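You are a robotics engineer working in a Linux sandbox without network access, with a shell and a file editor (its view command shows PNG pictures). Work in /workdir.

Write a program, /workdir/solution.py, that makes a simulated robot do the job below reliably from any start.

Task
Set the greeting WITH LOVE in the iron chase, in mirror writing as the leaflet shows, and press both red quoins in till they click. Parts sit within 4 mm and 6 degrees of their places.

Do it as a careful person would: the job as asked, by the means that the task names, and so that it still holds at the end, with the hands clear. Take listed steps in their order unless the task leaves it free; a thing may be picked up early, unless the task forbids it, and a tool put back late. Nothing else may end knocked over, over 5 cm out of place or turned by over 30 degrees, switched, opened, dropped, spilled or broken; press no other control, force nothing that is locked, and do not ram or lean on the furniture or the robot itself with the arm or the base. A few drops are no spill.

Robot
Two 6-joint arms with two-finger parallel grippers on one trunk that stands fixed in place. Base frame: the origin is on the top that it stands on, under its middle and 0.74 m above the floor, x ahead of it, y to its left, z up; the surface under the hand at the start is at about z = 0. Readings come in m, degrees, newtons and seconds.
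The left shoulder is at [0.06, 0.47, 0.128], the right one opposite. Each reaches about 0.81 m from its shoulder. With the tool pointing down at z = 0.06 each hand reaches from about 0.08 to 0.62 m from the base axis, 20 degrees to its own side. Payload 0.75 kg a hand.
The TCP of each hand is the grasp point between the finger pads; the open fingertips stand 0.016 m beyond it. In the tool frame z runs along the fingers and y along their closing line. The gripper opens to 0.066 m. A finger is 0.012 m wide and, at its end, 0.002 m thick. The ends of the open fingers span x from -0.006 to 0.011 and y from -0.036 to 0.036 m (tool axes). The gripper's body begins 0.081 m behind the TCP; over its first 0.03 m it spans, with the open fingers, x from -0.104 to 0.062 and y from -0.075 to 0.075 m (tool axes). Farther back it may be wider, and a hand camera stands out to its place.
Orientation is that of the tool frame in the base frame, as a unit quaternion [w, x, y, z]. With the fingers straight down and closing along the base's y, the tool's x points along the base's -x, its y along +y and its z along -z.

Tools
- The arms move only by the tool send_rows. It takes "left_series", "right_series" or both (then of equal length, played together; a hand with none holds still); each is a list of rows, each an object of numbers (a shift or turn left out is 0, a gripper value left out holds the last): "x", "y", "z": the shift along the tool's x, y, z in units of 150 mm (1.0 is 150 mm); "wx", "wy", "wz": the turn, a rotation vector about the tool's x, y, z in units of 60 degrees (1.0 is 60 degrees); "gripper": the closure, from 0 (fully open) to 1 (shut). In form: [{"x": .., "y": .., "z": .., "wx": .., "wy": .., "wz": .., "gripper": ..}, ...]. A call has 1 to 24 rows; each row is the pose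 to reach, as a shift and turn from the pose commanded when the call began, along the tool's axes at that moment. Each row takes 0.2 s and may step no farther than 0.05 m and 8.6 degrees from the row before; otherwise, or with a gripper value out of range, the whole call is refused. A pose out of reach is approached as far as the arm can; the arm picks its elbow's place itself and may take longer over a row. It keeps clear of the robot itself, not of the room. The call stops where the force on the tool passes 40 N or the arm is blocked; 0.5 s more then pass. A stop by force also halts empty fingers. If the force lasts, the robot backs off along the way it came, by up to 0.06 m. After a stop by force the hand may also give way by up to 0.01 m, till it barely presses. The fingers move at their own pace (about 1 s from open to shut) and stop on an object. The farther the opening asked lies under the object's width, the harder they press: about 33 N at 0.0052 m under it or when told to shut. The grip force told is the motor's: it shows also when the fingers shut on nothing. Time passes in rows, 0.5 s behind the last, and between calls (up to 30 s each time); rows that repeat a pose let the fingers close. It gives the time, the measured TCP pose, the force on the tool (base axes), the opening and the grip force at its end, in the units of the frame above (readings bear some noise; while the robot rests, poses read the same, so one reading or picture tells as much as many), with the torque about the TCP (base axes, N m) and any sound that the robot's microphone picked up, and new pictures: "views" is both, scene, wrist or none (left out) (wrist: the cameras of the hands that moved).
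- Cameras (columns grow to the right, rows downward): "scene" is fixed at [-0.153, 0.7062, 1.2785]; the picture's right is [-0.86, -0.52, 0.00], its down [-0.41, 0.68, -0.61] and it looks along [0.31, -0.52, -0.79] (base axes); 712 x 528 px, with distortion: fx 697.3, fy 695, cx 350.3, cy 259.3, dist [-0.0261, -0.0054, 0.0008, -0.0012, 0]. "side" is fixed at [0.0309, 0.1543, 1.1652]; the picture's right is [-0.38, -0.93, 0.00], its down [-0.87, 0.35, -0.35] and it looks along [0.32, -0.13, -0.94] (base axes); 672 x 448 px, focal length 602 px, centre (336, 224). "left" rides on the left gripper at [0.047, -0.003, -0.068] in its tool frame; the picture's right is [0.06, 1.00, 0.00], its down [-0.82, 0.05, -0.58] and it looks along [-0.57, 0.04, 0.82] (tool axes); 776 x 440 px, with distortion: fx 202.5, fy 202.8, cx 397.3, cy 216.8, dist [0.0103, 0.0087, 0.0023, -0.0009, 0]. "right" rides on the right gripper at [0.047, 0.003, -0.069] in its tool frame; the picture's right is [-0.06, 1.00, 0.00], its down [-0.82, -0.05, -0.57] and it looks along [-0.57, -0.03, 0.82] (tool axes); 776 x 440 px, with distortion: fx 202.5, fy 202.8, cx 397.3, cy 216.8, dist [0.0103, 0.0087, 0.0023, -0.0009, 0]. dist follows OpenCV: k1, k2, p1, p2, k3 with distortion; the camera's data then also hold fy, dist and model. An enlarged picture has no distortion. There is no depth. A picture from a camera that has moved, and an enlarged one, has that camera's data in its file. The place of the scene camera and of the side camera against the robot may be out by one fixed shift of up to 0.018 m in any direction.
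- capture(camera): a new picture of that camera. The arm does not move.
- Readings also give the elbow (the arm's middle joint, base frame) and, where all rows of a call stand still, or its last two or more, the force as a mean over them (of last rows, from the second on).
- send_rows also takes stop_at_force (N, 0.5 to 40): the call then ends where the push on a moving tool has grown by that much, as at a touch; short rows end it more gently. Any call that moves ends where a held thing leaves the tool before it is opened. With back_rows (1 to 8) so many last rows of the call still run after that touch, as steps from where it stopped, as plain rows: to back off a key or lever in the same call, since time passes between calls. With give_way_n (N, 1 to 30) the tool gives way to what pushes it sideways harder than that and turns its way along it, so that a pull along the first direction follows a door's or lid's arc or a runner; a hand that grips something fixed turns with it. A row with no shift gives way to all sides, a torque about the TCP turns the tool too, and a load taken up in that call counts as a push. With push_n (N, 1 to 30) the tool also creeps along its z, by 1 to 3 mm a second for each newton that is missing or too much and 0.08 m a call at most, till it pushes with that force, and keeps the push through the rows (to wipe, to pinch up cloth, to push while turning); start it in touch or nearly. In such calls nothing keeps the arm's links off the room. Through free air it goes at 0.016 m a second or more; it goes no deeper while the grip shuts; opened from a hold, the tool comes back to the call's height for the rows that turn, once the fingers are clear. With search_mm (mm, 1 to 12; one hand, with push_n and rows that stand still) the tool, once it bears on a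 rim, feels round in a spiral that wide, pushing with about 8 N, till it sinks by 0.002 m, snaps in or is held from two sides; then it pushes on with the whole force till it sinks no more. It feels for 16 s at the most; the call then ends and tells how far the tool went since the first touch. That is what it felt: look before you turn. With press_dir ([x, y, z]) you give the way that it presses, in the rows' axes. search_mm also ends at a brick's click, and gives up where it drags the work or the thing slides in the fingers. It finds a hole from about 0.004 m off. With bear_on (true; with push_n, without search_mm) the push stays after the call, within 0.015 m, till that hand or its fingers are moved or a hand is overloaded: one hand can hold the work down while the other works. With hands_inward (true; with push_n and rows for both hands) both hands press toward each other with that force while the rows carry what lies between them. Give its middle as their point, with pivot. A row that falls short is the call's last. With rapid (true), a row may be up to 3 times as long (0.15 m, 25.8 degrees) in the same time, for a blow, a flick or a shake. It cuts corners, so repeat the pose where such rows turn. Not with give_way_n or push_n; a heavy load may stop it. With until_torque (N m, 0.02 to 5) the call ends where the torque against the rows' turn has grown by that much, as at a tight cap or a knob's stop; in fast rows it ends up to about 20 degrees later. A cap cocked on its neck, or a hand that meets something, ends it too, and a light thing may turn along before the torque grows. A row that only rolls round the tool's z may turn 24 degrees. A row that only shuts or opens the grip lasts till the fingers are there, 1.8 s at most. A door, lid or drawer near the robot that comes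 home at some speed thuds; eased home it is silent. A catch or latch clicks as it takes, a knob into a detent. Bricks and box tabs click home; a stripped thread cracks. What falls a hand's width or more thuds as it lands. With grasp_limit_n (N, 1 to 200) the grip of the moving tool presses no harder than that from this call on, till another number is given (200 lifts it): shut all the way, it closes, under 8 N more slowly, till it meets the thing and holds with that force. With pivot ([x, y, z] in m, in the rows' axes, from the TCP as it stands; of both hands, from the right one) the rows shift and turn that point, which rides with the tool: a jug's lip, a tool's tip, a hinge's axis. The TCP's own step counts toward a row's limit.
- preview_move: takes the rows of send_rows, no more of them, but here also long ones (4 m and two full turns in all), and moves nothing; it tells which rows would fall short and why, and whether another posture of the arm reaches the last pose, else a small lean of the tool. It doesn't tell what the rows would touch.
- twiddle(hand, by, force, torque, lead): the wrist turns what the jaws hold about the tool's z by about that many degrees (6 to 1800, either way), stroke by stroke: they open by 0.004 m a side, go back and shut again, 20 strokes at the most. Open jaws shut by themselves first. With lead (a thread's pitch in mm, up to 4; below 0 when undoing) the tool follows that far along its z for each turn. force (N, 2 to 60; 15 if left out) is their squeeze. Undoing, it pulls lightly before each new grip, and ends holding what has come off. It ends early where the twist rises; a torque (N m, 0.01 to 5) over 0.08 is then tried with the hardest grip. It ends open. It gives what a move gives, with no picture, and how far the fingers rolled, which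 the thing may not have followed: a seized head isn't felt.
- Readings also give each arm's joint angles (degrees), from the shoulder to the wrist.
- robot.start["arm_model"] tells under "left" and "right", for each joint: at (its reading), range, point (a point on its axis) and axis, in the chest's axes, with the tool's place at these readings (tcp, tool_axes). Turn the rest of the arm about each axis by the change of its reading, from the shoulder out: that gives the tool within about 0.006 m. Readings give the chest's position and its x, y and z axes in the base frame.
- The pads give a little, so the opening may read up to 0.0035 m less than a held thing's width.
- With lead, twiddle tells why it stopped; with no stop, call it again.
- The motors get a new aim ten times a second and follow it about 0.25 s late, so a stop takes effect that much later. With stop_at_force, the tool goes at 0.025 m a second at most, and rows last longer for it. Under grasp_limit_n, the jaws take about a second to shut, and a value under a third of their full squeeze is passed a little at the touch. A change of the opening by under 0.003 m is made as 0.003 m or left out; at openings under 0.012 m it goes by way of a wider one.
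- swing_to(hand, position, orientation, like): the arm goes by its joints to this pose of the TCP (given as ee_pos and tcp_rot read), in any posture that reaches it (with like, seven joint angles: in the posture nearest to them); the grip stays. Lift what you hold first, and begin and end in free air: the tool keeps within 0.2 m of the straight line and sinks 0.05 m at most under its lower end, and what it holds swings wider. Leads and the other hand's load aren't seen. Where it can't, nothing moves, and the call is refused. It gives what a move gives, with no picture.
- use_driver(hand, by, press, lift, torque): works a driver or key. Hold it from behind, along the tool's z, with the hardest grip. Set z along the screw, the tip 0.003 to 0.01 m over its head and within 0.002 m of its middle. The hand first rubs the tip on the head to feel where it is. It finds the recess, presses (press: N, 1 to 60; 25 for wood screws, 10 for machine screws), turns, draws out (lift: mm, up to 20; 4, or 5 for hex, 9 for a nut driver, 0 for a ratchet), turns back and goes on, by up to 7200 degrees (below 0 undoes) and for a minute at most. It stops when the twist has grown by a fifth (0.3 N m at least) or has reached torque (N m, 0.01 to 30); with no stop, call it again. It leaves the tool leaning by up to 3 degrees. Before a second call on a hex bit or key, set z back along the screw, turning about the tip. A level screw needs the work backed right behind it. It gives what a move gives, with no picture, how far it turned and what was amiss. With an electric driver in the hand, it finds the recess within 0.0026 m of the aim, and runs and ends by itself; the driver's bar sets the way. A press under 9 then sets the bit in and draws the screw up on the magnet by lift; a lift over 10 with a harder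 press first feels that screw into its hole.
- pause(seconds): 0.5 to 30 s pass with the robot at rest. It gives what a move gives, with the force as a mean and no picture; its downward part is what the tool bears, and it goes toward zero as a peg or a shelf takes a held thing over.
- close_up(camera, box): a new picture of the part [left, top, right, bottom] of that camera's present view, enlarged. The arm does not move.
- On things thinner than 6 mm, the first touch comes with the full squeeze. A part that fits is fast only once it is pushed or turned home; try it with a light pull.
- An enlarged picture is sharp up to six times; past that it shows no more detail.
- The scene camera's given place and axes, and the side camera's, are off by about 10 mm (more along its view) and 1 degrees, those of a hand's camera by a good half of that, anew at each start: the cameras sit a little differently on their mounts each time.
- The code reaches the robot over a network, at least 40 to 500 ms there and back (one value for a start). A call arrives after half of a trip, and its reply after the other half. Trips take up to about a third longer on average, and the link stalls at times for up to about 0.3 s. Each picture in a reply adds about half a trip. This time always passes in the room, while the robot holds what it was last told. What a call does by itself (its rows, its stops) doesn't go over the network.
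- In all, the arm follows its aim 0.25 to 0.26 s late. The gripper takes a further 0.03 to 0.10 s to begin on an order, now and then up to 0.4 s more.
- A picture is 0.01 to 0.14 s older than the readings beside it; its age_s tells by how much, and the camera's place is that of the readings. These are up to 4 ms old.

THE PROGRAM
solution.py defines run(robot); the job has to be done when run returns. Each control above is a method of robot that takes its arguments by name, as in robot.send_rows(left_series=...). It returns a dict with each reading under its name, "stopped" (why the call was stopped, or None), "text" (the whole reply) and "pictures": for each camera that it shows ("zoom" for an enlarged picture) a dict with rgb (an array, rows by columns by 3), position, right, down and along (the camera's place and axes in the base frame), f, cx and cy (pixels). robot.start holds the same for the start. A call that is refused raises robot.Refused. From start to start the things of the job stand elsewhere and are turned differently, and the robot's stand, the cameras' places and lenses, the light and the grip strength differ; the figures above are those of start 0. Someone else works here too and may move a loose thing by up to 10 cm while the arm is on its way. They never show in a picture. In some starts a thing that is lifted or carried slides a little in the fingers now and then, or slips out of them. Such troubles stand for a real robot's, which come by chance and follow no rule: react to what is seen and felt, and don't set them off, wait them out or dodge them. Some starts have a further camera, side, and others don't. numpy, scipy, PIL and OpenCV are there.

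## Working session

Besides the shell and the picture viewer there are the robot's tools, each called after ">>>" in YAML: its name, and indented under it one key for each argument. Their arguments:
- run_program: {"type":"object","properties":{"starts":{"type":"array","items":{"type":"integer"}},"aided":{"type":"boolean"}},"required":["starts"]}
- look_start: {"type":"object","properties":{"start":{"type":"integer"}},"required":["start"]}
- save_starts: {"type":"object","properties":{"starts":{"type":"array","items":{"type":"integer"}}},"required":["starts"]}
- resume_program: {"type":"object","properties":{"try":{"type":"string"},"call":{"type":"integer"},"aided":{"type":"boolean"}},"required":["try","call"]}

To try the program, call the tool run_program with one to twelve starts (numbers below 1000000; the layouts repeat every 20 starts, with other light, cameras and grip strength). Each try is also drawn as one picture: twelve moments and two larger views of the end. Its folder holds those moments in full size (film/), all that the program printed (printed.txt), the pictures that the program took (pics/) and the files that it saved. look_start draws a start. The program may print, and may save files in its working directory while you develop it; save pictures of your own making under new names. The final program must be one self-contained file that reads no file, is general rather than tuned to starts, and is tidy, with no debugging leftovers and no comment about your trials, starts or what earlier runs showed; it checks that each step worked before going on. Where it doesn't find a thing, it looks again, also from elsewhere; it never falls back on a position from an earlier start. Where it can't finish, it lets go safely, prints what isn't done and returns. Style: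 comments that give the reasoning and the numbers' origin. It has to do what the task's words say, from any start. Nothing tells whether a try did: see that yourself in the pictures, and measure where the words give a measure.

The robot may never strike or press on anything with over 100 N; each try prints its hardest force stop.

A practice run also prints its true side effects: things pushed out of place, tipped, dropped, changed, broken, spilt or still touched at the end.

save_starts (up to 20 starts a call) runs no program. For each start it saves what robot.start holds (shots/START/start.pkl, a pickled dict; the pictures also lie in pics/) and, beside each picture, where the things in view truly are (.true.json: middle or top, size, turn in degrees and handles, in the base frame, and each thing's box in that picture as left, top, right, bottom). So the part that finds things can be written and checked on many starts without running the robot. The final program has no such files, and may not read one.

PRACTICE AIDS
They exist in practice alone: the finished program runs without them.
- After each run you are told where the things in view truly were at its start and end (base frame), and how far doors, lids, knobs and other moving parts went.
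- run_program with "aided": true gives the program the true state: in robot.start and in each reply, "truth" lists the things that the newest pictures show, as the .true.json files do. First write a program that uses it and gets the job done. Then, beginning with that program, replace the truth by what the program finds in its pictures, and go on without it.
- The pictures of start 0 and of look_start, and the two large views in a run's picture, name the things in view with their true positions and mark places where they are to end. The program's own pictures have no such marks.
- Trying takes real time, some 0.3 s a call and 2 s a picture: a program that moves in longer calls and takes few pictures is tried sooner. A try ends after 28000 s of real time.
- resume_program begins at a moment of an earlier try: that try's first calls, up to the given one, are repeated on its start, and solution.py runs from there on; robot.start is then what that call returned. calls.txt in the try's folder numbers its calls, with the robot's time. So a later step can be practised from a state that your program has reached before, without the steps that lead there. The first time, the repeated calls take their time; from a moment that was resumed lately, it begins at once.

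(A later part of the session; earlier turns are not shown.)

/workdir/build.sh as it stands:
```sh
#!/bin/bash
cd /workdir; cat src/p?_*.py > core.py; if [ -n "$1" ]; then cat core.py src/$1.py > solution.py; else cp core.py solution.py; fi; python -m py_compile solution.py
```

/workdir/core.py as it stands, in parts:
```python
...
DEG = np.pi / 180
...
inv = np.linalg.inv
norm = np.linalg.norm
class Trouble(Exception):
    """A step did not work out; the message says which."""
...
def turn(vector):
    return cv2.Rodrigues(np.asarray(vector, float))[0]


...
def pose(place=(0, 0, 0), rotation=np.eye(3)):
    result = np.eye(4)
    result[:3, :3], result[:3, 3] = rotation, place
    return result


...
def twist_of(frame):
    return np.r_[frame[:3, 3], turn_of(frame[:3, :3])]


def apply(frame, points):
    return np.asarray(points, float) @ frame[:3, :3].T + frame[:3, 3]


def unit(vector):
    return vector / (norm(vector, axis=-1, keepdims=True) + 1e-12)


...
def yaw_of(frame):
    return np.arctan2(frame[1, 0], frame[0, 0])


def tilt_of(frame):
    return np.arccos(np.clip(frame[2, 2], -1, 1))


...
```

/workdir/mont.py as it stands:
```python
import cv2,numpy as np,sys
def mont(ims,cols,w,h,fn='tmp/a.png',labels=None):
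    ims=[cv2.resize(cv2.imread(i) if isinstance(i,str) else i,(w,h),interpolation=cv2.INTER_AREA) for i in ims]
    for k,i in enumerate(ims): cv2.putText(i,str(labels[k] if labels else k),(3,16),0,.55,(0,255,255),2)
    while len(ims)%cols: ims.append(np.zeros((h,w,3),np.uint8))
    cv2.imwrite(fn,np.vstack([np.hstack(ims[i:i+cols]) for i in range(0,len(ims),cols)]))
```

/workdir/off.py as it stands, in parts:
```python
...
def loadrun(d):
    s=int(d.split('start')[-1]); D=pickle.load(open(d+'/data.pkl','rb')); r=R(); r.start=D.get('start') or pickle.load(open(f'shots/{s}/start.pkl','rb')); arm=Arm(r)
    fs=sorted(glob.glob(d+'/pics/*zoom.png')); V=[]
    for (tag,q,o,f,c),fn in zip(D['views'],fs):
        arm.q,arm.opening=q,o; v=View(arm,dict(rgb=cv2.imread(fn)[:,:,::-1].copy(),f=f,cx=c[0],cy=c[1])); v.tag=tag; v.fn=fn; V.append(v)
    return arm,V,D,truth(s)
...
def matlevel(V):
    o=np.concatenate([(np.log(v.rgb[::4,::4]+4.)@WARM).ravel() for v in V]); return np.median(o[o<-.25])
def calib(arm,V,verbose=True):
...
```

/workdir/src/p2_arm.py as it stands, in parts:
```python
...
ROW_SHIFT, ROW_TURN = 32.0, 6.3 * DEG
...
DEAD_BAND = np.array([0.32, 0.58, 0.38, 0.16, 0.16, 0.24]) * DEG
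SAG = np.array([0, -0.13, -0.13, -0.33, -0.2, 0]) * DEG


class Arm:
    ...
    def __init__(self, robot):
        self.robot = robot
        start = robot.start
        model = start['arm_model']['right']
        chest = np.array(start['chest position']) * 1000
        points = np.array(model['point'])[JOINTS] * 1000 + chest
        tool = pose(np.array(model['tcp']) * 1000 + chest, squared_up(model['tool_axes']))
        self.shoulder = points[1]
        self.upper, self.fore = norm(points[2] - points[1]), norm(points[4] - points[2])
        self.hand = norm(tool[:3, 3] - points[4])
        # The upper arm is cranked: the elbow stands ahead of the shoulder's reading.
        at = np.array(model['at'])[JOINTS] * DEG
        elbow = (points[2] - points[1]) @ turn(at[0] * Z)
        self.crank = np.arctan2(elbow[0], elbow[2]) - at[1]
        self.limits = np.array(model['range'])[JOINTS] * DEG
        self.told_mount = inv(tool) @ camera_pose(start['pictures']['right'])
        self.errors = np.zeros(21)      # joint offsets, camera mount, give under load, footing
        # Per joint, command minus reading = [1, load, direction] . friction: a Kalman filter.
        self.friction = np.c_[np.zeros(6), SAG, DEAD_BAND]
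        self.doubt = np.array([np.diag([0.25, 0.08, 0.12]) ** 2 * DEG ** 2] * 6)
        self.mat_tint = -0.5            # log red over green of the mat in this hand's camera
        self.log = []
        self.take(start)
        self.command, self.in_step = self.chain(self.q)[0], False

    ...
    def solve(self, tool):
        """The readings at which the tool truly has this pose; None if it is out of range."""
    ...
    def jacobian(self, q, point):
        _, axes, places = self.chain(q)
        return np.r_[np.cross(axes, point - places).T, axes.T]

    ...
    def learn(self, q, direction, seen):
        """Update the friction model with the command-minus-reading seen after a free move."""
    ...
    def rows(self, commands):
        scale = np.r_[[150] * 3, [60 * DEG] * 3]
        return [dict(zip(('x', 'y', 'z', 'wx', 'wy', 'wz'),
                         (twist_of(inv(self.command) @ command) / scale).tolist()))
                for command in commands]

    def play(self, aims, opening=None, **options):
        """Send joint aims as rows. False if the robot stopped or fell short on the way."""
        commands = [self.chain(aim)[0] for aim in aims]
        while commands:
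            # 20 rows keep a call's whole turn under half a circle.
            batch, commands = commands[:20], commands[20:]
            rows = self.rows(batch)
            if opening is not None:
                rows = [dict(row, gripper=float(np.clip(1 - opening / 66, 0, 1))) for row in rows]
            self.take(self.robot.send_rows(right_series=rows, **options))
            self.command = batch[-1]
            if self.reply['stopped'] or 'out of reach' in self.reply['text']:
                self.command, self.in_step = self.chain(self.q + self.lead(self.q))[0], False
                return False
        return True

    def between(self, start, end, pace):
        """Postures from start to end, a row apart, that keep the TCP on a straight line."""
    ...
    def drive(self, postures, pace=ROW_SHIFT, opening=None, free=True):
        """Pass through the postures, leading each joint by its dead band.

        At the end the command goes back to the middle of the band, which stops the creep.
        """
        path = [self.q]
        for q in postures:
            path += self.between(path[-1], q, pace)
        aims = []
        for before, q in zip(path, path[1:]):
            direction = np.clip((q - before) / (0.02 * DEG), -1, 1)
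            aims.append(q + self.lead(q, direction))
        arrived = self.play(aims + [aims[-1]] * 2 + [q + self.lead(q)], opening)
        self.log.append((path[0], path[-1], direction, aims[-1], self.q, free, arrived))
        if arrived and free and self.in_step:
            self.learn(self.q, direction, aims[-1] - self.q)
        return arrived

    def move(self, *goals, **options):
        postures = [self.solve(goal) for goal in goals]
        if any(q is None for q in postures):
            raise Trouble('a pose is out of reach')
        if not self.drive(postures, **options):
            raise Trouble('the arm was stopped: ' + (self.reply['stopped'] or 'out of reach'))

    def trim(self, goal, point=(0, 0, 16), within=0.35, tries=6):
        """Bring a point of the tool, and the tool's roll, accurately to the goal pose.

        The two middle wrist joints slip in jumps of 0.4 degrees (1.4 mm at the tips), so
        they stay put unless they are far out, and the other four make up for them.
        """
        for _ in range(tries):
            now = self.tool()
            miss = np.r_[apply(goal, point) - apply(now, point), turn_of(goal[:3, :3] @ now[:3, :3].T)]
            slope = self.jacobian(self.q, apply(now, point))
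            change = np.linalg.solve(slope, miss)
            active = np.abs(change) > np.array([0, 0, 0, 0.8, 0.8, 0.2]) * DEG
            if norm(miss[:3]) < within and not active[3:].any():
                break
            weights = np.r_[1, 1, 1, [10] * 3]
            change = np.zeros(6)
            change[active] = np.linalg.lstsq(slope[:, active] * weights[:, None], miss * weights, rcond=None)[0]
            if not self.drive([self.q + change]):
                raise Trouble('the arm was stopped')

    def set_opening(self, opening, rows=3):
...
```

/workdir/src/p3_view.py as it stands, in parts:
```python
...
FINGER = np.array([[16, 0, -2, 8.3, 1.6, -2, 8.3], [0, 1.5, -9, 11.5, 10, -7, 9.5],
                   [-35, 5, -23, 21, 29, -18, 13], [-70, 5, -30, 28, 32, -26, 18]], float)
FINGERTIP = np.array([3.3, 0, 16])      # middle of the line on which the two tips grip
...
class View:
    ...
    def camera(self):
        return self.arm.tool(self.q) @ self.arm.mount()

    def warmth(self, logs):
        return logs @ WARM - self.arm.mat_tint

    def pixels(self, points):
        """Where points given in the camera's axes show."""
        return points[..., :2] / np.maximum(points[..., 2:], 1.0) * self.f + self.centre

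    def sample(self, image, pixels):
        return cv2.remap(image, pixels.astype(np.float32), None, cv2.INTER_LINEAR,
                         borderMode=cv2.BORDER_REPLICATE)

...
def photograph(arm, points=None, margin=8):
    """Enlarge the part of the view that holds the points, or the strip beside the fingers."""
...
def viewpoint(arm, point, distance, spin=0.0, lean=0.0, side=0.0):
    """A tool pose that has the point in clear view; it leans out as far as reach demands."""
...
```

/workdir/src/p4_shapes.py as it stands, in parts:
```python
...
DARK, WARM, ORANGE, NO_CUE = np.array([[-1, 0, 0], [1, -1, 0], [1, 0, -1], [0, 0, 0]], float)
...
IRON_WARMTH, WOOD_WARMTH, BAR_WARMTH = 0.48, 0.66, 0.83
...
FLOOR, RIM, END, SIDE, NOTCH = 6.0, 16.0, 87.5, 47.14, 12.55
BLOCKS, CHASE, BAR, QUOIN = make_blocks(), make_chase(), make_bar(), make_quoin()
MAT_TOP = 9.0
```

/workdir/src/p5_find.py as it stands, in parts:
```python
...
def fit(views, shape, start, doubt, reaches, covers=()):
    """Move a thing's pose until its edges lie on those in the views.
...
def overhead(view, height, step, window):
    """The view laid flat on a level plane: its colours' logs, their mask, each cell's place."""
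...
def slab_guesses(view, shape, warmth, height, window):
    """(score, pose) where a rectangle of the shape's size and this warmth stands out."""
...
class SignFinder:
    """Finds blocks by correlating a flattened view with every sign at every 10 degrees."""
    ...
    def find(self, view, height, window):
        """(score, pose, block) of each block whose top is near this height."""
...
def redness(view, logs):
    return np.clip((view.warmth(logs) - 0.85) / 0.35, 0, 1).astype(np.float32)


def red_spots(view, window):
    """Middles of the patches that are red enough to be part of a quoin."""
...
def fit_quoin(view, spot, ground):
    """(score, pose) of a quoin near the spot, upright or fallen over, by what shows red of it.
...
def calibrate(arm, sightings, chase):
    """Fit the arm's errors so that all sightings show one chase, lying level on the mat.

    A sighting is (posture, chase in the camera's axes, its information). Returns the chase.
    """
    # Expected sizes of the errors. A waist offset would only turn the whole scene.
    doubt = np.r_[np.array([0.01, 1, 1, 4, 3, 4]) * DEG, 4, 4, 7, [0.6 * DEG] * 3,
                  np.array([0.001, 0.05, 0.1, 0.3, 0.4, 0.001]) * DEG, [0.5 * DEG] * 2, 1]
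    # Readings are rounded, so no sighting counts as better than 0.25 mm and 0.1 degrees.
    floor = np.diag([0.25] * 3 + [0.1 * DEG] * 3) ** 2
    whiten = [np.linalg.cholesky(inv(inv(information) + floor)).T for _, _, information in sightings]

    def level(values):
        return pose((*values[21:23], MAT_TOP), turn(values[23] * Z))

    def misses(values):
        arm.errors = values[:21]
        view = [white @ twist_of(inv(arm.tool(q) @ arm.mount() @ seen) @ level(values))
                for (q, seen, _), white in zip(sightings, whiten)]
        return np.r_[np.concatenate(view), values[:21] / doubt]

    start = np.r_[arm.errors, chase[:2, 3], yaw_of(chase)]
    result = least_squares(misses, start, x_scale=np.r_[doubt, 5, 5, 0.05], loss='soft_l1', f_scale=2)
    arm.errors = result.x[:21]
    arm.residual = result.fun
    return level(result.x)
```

View /workdir/tmp/a.png

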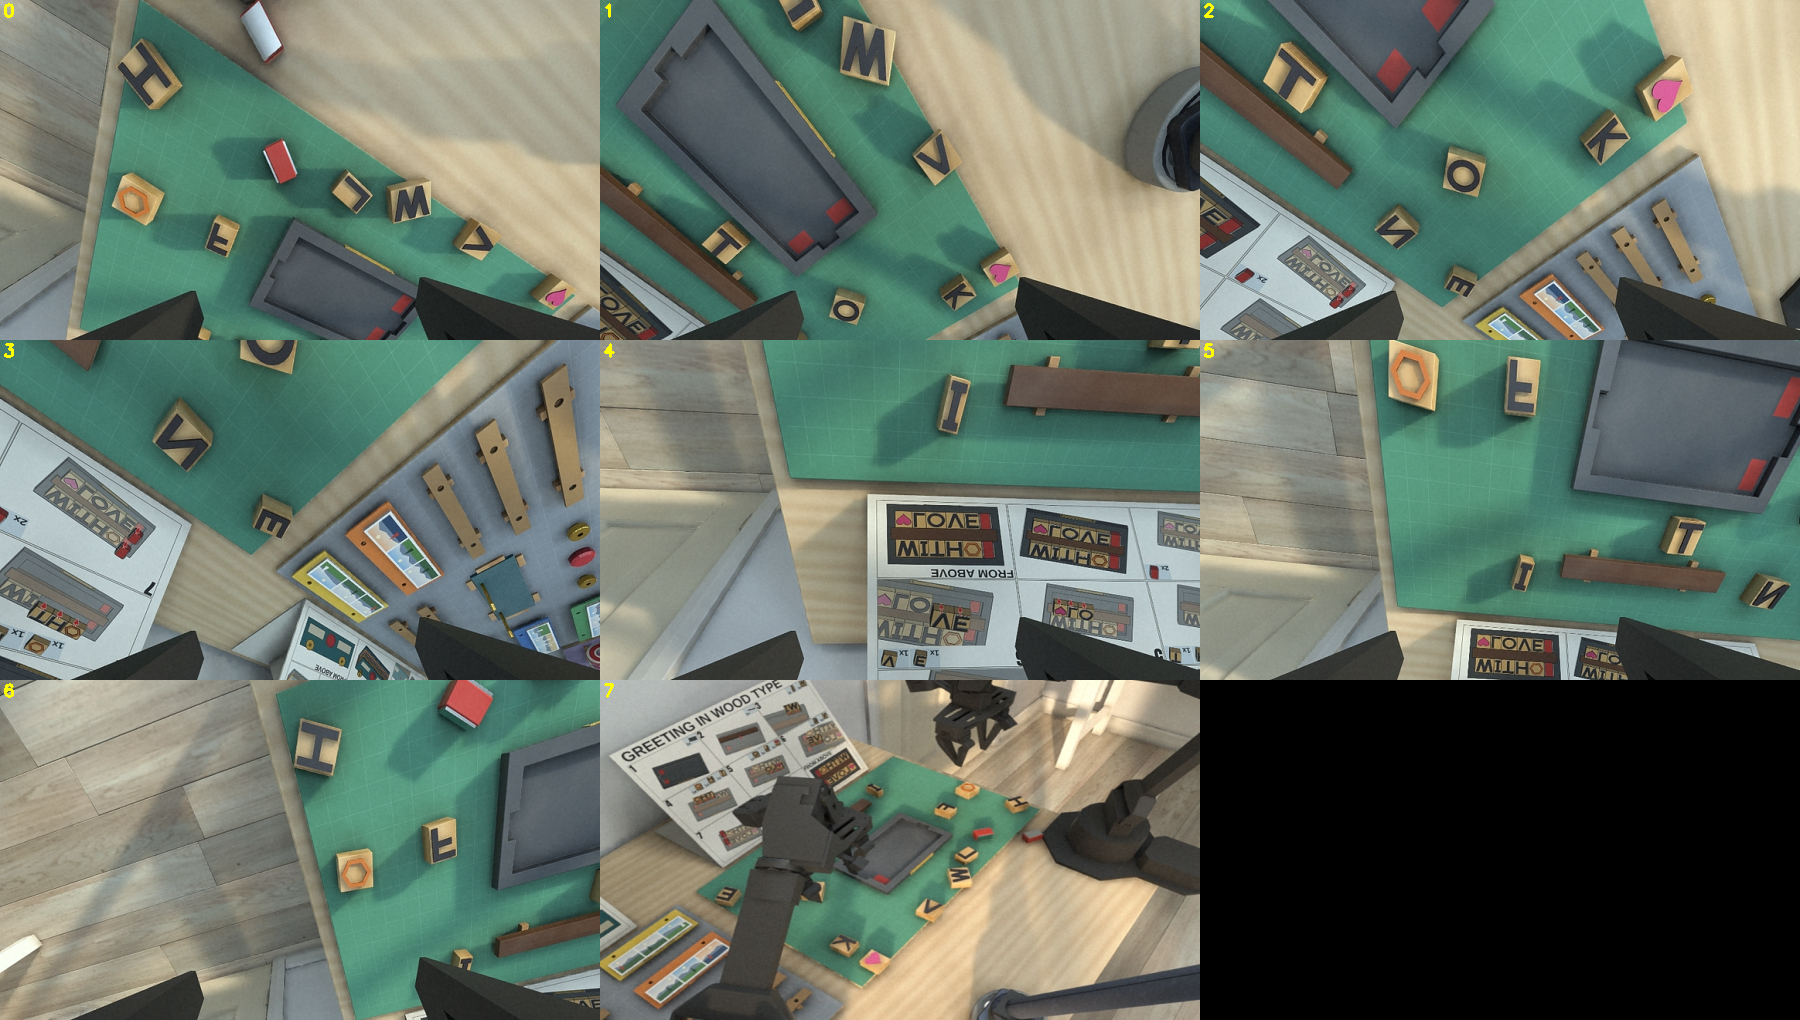

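```bash
cd /workdir; python - <<'E'
import re
s=open('src/p2_arm.py').read()
s=s.replace("""SAG = np.array([0, -0.13, -0.13, -0.33, -0.2, 0]) * DEG
""","""SAG = np.array([0, -0.13, -0.13, -0.33, -0.2, 0]) * DEG
STIFFNESS = np.array([43, 265, 227, 78, 37, 10.4]) * 1000     # N mm a radian, from pressing on the table
""")
s=s.replace("""        self.log = []
""","")
s=s.replace("""        self.log.append((path[0], path[-1], direction, aims[-1], self.q, free, arrived))
""","")
s=s.replace("""        if arrived and free and self.in_step:
            self.learn(self.q, direction, aims[-1] - self.q)
        return arrived

    def move(self, *goals, **options):
        postures = [self.solve(goal) for goal in goals]
        if any(q is None for q in postures):
            raise Trouble('a pose is out of reach')
        if not self.drive(postures, **options):
            raise Trouble('the arm was stopped: ' + (self.reply['stopped'] or 'out of reach'))
""","""        if free and self.in_step:
            self.learn(self.q, direction, aims[-1] - self.q)

    def posture(self, tool, force=(0, 0, 0)):
        \"\"\"The aim that holds the tool at this pose while its tips push with the force (N).\"\"\"
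        q = self.solve(tool)
        if q is None:
            raise Trouble('a pose is out of reach')
        return q + self.jacobian(q, apply(tool, FINGERTIP))[:3].T @ force / STIFFNESS

    def move(self, *goals, **options):
        self.drive([self.posture(goal) for goal in goals], **options)
""")
s=s.replace("""        arrived = self.play(aims""","""        self.play(aims""")
s=s.replace('''"""Send joint aims as rows. False if the robot stopped or fell short on the way."""''','''"""Send joint aims as rows."""''')
s=s.replace("""                return False
        return True
""","""                raise Trouble('the arm stopped: ' + (self.reply['stopped'] or 'out of reach'))
""")
s=s.replace("""            if not self.drive([self.q + change]):
                raise Trouble('the arm was stopped')
""","""            self.drive([self.q + change])
""")
open('src/p2_arm.py','w').write(s)
s=open('src/p5_find.py').read()
s=s.replace("    arm.residual = result.fun\n","")
open('src/p5_find.py','w').write(s)
E
cat > src/p6_table.py <<'E'
# ---------------------------------------------------------------- the table

def box_skin(low, high, spacing):
    ticks = [np.linspace(a, b, int((b - a) / spacing) + 2) for a, b in zip(low, high)]
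    points = np.array(list(itertools.product(*ticks)))
    return points[((points == low) | (points == high)).any(1)]


def finger_skin():
    """Points on the +y finger when shut, dense near the tip where room is tight."""
    points = []
    for z in (16, 13, 10, 7, 4, 0, -5, -11, -20, -35, -52, -70):
        row = [np.interp(-z, -FINGER[:, 0], column) for column in FINGER.T]
        points += [(x, y, z) for y, *span in (row[1:4], row[4:]) for x in np.linspace(*span, 4)]
    return np.array(points)


FINGER_SKIN = finger_skin()
# Rail, camera, housing and wrist, in tool axes; the task gives their overall spans.
BODY_SKIN = np.concatenate([box_skin(low, high, 28) for low, high in (
    ((-24, -75, -100), (24, 75, -72)), ((24, -24, -110), (64, 24, -66)),
    ((-116, -24, -140), (-24, 24, -90)), ((-42, -42, -230), (42, 42, -100)))])


def hand_skin(opening):
    finger = FINGER_SKIN + opening / 2 * Y
    return np.r_[finger, finger * (1, -1, 1), BODY_SKIN]


def room(points, boxes):
    """The least gap between the points and the boxes (frame, low, high); below 0 if inside."""
    least = np.inf
    for frame, low, high in boxes:
        local = (points - frame[:3, 3]) @ frame[:3, :3]
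        least = min(least, np.maximum(low - local, local - high).max(1).min())
    return least


def slab(height):
    return pose(), np.array([-900, -1200, -100]), np.array([1200, 900, height])


def marks_show(view, chase):
    """How red the picture is where the chase, in this pose, has its marks."""
    marks = apply(inv(view.camera()) @ chase, [[(MARK, side * ROW, FLOOR) for side in (-1, 1)]])
    return redness(view, np.log(view.sample(view.rgb, view.pixels(marks)) + 4.0)).sum()


def greenery(views):
    """Cells of 4 mm, and their places, that show the mat in any of the views."""
    green = False
    for view in views:
        logs, valid, places = overhead(view, MAT_TOP, 4, WORKSPACE)
        green = green | valid & (np.abs(view.warmth(logs)) < 0.17)
    return np.uint8(green), places


class Thing:
    def __init__(self, shape, frame, score):
        self.shape, self.frame, self.score = shape, frame, score
        self.slot = None        # where it is set, once it is

    def corners(self):
        return apply(self.frame, self.shape.corners)

    def middle(self):
        return apply(self.frame, self.shape.middle)


# The part of the table that the right arm can reach, and (radius, bearing) from its
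# shoulder of the spots from which the hand camera sees all of that.
WORKSPACE = np.array([[20, -680], [660, 200]])
TILES = [(210, 35), (360, 60), (510, 55), (640, 52), (500, 8), (360, 12), (230, -10)]
# Distance, spin, lean and sideways lean of the views that tell the arm's errors apart.
TOUR = [(260, 0, 0, 0), (200, 50, 22, 0), (190, 100, 0, 24), (200, 150, -18, 0), (170, 90, 0, 0),
        (200, 20, 0, -24), (190, -40, -20, 10), (170, -90, 0, 0), (200, -100, 24, -14), (210, -150, 0, 18)]


class Table:
    """What lies where, how the hand gets across without touching it, and the looking."""

    def __init__(self, arm):
        self.arm, self.signs = arm, SignFinder()
        self.things, self.chase, self.mat = [], None, None
        self.held = self.hold = None        # the thing in the fingers, and its pose in tool axes
        foot = arm.shoulder * (1, 1, 0)
        # The arm's eight-sided foot and its column, and the camera mast at the origin.
        self.fixtures = [(pose(foot, turn(k * 45 * DEG * Z)), np.array([-98, -41, 0]), np.array([98, 41, 20]))
                         for k in range(4)]
        self.fixtures += [(pose(foot), np.array([-55, -55, 0]), np.array([55, 55, 175])),
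                          (pose(), np.array([-55, -55, 0]), np.array([55, 55, 900])), slab(0)]

    def obstacles(self, but=None):
        boxes = self.fixtures + [(thing.frame, thing.shape.low, thing.shape.high)
                                 for thing in self.things if thing is not but and thing is not self.held]
        if self.chase is not None:
            boxes.append((self.chase, CHASE.low, CHASE.high * (1, 1, 0) + FLOOR * Z))
            for side in (-1, 1):
                for inner in ((END, -SIDE, 0), (-END, SIDE, 0)):
                    ends = np.array([inner, CHASE.high]) * (side, side, 1)
                    boxes.append((self.chase, ends.min(0), ends.max(0)))
        return boxes

    def covers(self, but=None):
        """What may hide edges of the chase."""
        if self.held:
            self.held.frame = self.arm.tool() @ self.hold
        return [thing.corners() for thing in self.things if thing is not but]

    # Getting about

    def travel(self, goal, opening=None):
        """Go to a pose in free air by the first route that keeps 15 mm off everything."""
        arm = self.arm
        skin = hand_skin(66)
        if self.held:
            skin = np.r_[skin, apply(self.hold, self.held.shape.corners)]
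        # Things may have been moved unseen, so count the whole table as 40 mm high.
        boxes = self.obstacles() + [slab(40)]
        ends = [arm.tool(), goal]
        end_rooms = [room(apply(end, skin), boxes) for end in ends]

        def spare(q):
            tool = arm.tool(q)
            needed = [gap - 3 + 0.2 * norm((tool - end)[:3, 3]) for gap, end in zip(end_rooms, ends)]
            return room(apply(tool, skin), boxes) - min(15, *needed)

        best = (-np.inf, None)
        for route in self.routes(*ends):
            postures = [q for q in map(arm.solve, route) if q is not None] + [arm.posture(goal)]
            path = [arm.q]
            for q in postures:
                path += arm.between(path[-1], q, ROW_SHIFT)
            best = max(best, (min(map(spare, path)), postures), key=lambda entry: entry[0])
            if best[0] >= 0:
                break
        if best[0] < -12:
            raise Trouble('no free way')
        arm.drive(best[1], opening=opening)

    def routes(self, start, goal):
        """Waypoints to try: none, over the top, and through the open middle of the table."""
        def raised(tool, height):
            return pose(max(0, height - tool[2, 3]) * Z) @ tool

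        def inward(tool):
            out = (tool[:3, 3] - self.arm.shoulder) * (1, 1, 0)
            return pose(unit(out) * np.clip(norm(out), 270, 380) - out) @ tool

        yield []
        for height in (105, 160, 240):
            first, last = raised(start, height), raised(goal, height)
            yield [first, last]
            yield [first, inward(first), inward(last), last]

    def look(self, point, distance, points=None):
        """A picture of the point from the first viewpoint that has room for the hand."""
        boxes = self.obstacles()
        for lean, spin in itertools.product((0, -20, 20), (0, 60, -60, 120, -120, 165)):
            tool = viewpoint(self.arm, point, distance, spin * DEG, lean * DEG)
            if tool is not None and room(apply(tool, hand_skin(66)), boxes) > 25:
                self.travel(tool, None if self.held else 66)
                return photograph(self.arm, points)
        raise Trouble('no place to look from')

    def look_over(self, tiles, distance=340):
        foot = self.arm.shoulder * (1, 1, 0)
        return [self.look(foot + turn(bearing * DEG * Z) @ (radius, 0, 25), distance) for radius, bearing in tiles]

    # Finding things

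    def explore(self):
        """The first survey, which also calibrates the arm against the chase."""
        arm = self.arm
        views = self.look_over(TILES)
        tints = np.concatenate([np.log(view.rgb[::4, ::4] + 4.0).reshape(-1, 3) @ WARM for view in views])
        arm.mat_tint = np.median(tints[tints < -0.25])      # nothing else is this green
        self.find_mat(views)
        sightings = [self.find_chase(views)]
        self.chase = calibrate(arm, sightings, self.chase)
        for distance, *angles in TOUR:
            tool = viewpoint(arm, self.chase[:3, 3] + 10 * Z, distance, *np.array(angles) * DEG)
            if tool is None or room(apply(tool, hand_skin(66)), self.obstacles()) < 25:
                continue
            self.travel(tool)
            view = photograph(arm, apply(self.chase, CHASE.corners), 16)
            frame, share, information = fit([view], CHASE, self.chase, (15, 15, 10, 0.06, 0.06, 0.1),
                                            (16, 10, 6, 3, 1.4, 0.8, 0.5))
            if share > 0.4:
                sightings.append((view.q, inv(view.camera()) @ frame, information))
                self.chase = calibrate(arm, sightings, self.chase)
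        if len(sightings) < 7:
            raise Trouble('the chase was seen too seldom to calibrate the arm')
        self.find_mat(views)
        self.take_stock(views)

    def find_mat(self, views):
        """The mat's rectangle, and the leaflet that leans back from just beyond its far edge."""
        green, places = greenery(views)
        _, labels, stats, _ = cv2.connectedComponentsWithStats(cv2.morphologyEx(green, cv2.MORPH_OPEN, np.ones((3, 3))))
        cells = places[labels == 1 + stats[1:, cv2.CC_STAT_AREA].argmax()]
        yaw = ((cv2.minAreaRect(np.float32(cells[:, :2]))[2] + 45) % 90 - 45) * DEG
        frame = pose(rotation=turn(yaw * Z))
        low, high = np.percentile(apply(inv(frame), cells), (0.3, 99.7), axis=0)
        low[2] = 0
        leaflet = frame @ pose((high[0] + 8, (low[1] + high[1]) / 2, 0), turn(17 * DEG * Y))
        self.mat = frame, low, high
        self.fixtures[7:] = [self.mat, (leaflet, np.array([0, -220, -20]), np.array([150, 220, 320]))]

    def ground(self, point):
        return MAT_TOP if room(point[None] * (1, 1, 0) + 4 * Z, [self.mat]) < 0 else 0.0

    def find_chase(self, views):
        """Search the views for the chase; its red marks tell which way round it lies."""
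        guesses = [(score, guess, view) for view in views
                   for score, guess in slab_guesses(view, CHASE, IRON_WARMTH, 22, WORKSPACE)]
        fits = []
        for _, guess, view in sorted(guesses, key=lambda entry: -entry[0])[:3]:
            for reaches in ((10, 6, 3), (3, 1.4, 0.8)):
                guess = max((guess, guess @ HALF_TURN), key=lambda frame: marks_show(view, frame))
                guess, share, information = fit([view], CHASE, guess, (20, 20, 15, 0.08, 0.08, 0.15), reaches)
            if marks_show(view, guess) > 0.5:
                fits.append((share, guess, information, view))
        share, frame, information, view = max(fits, key=lambda entry: entry[0], default=[0] * 4)
        if share < 0.3:
            raise Trouble('the chase is not found')
        self.chase = frame
        return view.q, inv(view.camera()) @ frame, information

    def take_stock(self, views):
        """Replace what is known of the loose things by what these views show."""
        self.things = [thing for thing in self.things if thing.slot]
        for view in views:
            self.note(view, WORKSPACE)

    def note(self, view, window, trust=0.0):
        """Enter the things that a view shows; `trust` favours it over what was seen before."""
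        found = [Thing(block, frame, score) for score, frame, block in self.signs.find(view, 29, window)]
        for thing in found:
            self.enter(thing, trust)
        for score, guess in slab_guesses(view, BAR, BAR_WARMTH, 26, window)[:1]:
            found.append(self.enter(Thing(BAR, guess, score), 0))
        for spot in red_spots(view, window):
            if not self.explains_red(spot, view):
                score, frame = fit_quoin(view, spot, self.ground(spot))
                if score > 0.45:
                    found.append(self.enter(Thing(QUOIN, frame, score), trust))

    def explains_red(self, spot, view):
        """Whether a red patch is a coloured sign, a mark, a set quoin or the leaflet."""
        eye = view.camera()[:3, 3]
        known = [thing.middle() + 8 * Z for thing in self.things
                 if thing.slot or thing.shape.name in ('heart', 'hexagon')]
        known += list(apply(self.chase, [(MARK, side * ROW, FLOOR) for side in (-1, 1)]))
        beside = [norm(np.cross(point - eye, unit(spot - eye))) for point in known]
        return min(beside) < 15 or room(spot[None], self.fixtures[-1:]) < 5

    def enter(self, new, trust):
        """There is one of each block and of the bar; quoins are told apart by their places."""
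        for old in self.things:
            if old.shape is new.shape and (new.shape is not QUOIN or norm(old.middle() - new.middle()) < 20):
                if not old.slot and old is not self.held and new.score + trust > old.score:
                    old.frame, old.score = new.frame, new.score
                return old
        self.things.append(new)
        return new


E
python - <<'E'
s=open('/workdir/src/p4_shapes.py').read()
s=s.replace("""BLOCKS, CHASE""","""ROW, MARK = (12 + SIDE) / 2, -76.4      # y of a row's middle, x of the red marks
HALF_TURN = pose(rotation=turn(np.pi * Z))
BLOCKS, CHASE""")
open('/workdir/src/p4_shapes.py','w').write(s)
E
./build.sh; cat > t8.py <<'E'
from off import *
for d in sys.argv[1:]:
    arm,V,D,T=loadrun(d); tb=Table(arm); S=V[:7]
    arm.mat_tint=matlevel(S); t=time.time(); tb.find_mat(S); print(tb.mat[0][:2,0],tb.mat[1:]); si=tb.find_chase(S); print(twist_of(tb.chase)/U,time.time()-t)
    C,m,si,ims=calib(arm,V,False); tb.chase=C; tb.find_mat(S); print(tb.mat[0][:2,0],tb.mat[1:])
    t=time.time(); tb.take_stock(S); print(time.time()-t)
    for th in tb.things:
        c=[x for x in T if th.shape.name.lower() in x['name'].split()]
        e=min([norm(np.array(x['centre'])*1000-th.middle()) for x in c],default=-1)
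        print('  ',th.shape.name,round(float(th.score),2),th.middle(),round(yaw_of(th.frame)/DEG),round(tilt_of(th.frame)/DEG),round(e,1))
E
python t8.py runs/010_start{0,7,17}
```

```text
[1.   0.02] (array([ 168.31, -464.24,    0.  ]), array([560.82, 101.08,   9.  ]))
[ 307.2  -204.58   16.25    7.62    2.9    -3.72] 0.575944185256958
[ 1.   -0.04] (array([ 213.79, -497.23,    0.  ]), array([569.82,  61.75,   9.  ]))
9.208553314208984
   O 0.98 [ 217.53 -119.89   19.31] 18 0 11.2
   L 0.99 [ 180.13 -221.85   14.64] -90 5 11.4
   F 0.98 [ 339.47 -390.4    19.97] -90 2 -1
   V 0.97 [ 183.47 -436.43   14.92] 45 5 14.7
   H 0.97 [ 143.04 -330.56   12.91] 139 1 7.9
   hexagon 0.96 [ 254.51 -461.09   23.27] 103 5 13.4
   quoin 0.46 [ 489.05 -394.9    25.5 ] 174 90 37.3
   W 0.99 [ 362.37 -163.25   21.3 ] -169 2 16.2
   I 0.98 [ 416.61 -176.9    19.7 ] 94 1 18.8
   heart 0.99 [415.44 -86.44  21.4 ] 25 2 19.4
   bar 0.51 [ 485.  -233.    20.5] 88 0 16.2
   quoin 0.95 [ 517.93 -403.82   18.5 ] 42 0 23.4
   T 0.97 [518.61   9.28  19.81] 146 1 24.3
   K 0.98 [281.72   5.86  20.07] -87 0 -1
   N 0.97 [497.21 -77.35  26.76] 84 6 -1
   quoin 0.78 [459.17 120.82  16.5 ] -168 90 505.9
   quoin 0.58 [436.99 128.99  11.  ] 156 90 517.3
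   quoin 0.8 [459.6  141.15  16.5 ] -162 90 526.0
   quoin 0.94 [ 547.69 -489.11   18.5 ] 54 0 25.2
[1. 0.] (array([ 200., -516.,    0.]), array([584.,  48.,   9.]))
[ 343.04 -236.11    3.58   -2.96   -1.32  -87.8 ] 0.5104019641876221
[1.   0.01] (array([ 203.23, -496.68,    0.  ]), array([558.46,  64.  ,   9.  ]))
8.512938261032104
   F 0.98 [ 348.1  -371.19   19.46] -88 1 7.3
   L 0.97 [ 240.32 -275.03   19.52] 171 0 5.4
   V 0.97 [ 211.73 -120.18   20.24] -175 2 4.3
   W 0.96 [ 217.74 -217.07   19.99] -47 1 4.9
   H 0.97 [ 247.93 -473.7    22.11] 154 1 6.0
   hexagon 0.96 [ 352.93 -458.57   23.1 ] 84 2 7.6
   heart 0.98 [212.71  22.23  20.1 ] -89 1 4.4
   quoin 0.67 [ 174.84 -405.06   11.  ] 150 90 4.1
   quoin 0.98 [ 250.78 -349.8    18.5 ] 144 0 5.7
   O 0.98 [394.69 -42.8   19.49] 123 0 6.6
   T 0.96 [ 444.54 -183.2    18.79] 91 0 7.1
   K 0.97 [270.37  23.02  20.23] -84 0 5.1
   bar 0.94 [ 485.  -203.    20.5] 92 0 14.2
   E 0.96 [497.91  51.15  19.17] -162 1 7.4
   N 0.96 [489.72 -50.18  26.02] 87 6 -1
   quoin 0.8 [441.99 149.17  16.5 ] -162 90 539.6
   quoin 0.55 [412.67 152.22  11.  ] 6 90 532.7
   I 0.97 [ 503.32 -346.7    19.93] 81 1 8.5
[1. 0.] (array([ 200., -508.,    0.]), array([572.,  60.,   9.]))
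[ 288.47 -226.29    8.38   -2.09   -1.11   56.7 ] 0.525322437286377
[1.   0.01] (array([ 190.54, -489.68,    0.  ]), array([547.07,  70.33,   9.  ]))
9.72052788734436
   L 0.98 [ 279.97 -387.94   15.62] -158 8 7.4
   F 0.98 [ 338.01 -364.91   17.91] -88 1 6.3
   H 0.98 [ 302.45 -445.42   19.79] 81 1 5.0
   V 0.97 [ 173.35 -384.55   12.59] 120 8 5.6
   I 0.98 [ 223.68 -402.98   18.68] 2 0 4.7
   hexagon 0.96 [ 429.63 -288.     21.72] 61 1 7.1
   quoin 0.95 [ 414.73 -418.36   18.5 ] 132 0 7.8
   quoin 0.72 [ 415.6  -356.44   25.5 ] 180 90 27.8
   T 0.98 [ 425.08 -167.45   20.3 ] -12 1 6.9
   W 0.97 [ 527.17 -168.82   19.94] 172 0 9.4
   K 0.98 [257.11  30.72  20.6 ] -84 1 -1
   E 0.98 [180.56 -17.4   16.42] 64 20 7.9
   O 0.98 [367.72  74.1   19.06] 18 1 9.0
   N 0.98 [476.1  -41.94  26.83] 87 7 -1
   heart 0.99 [431.57  49.04  20.2 ] -70 1 9.2
   quoin 0.81 [436.89 150.37  16.5 ] -168 90 520.4
   quoin 0.56 [416.9  155.14  11.  ] 162 90 525.7
   quoin 0.94 [ 440.63 -363.43   18.5 ] 60 0 6.8
```

```bash
cd /workdir; python - <<'E'
from off import *
arm,V,D,T=loadrun('runs/010_start0')
mont([v.fn for v in V[1:4]]+['runs/010_start17/pics/011_zoom.png'],2,776,443)
E
```

```text
(no output)
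```

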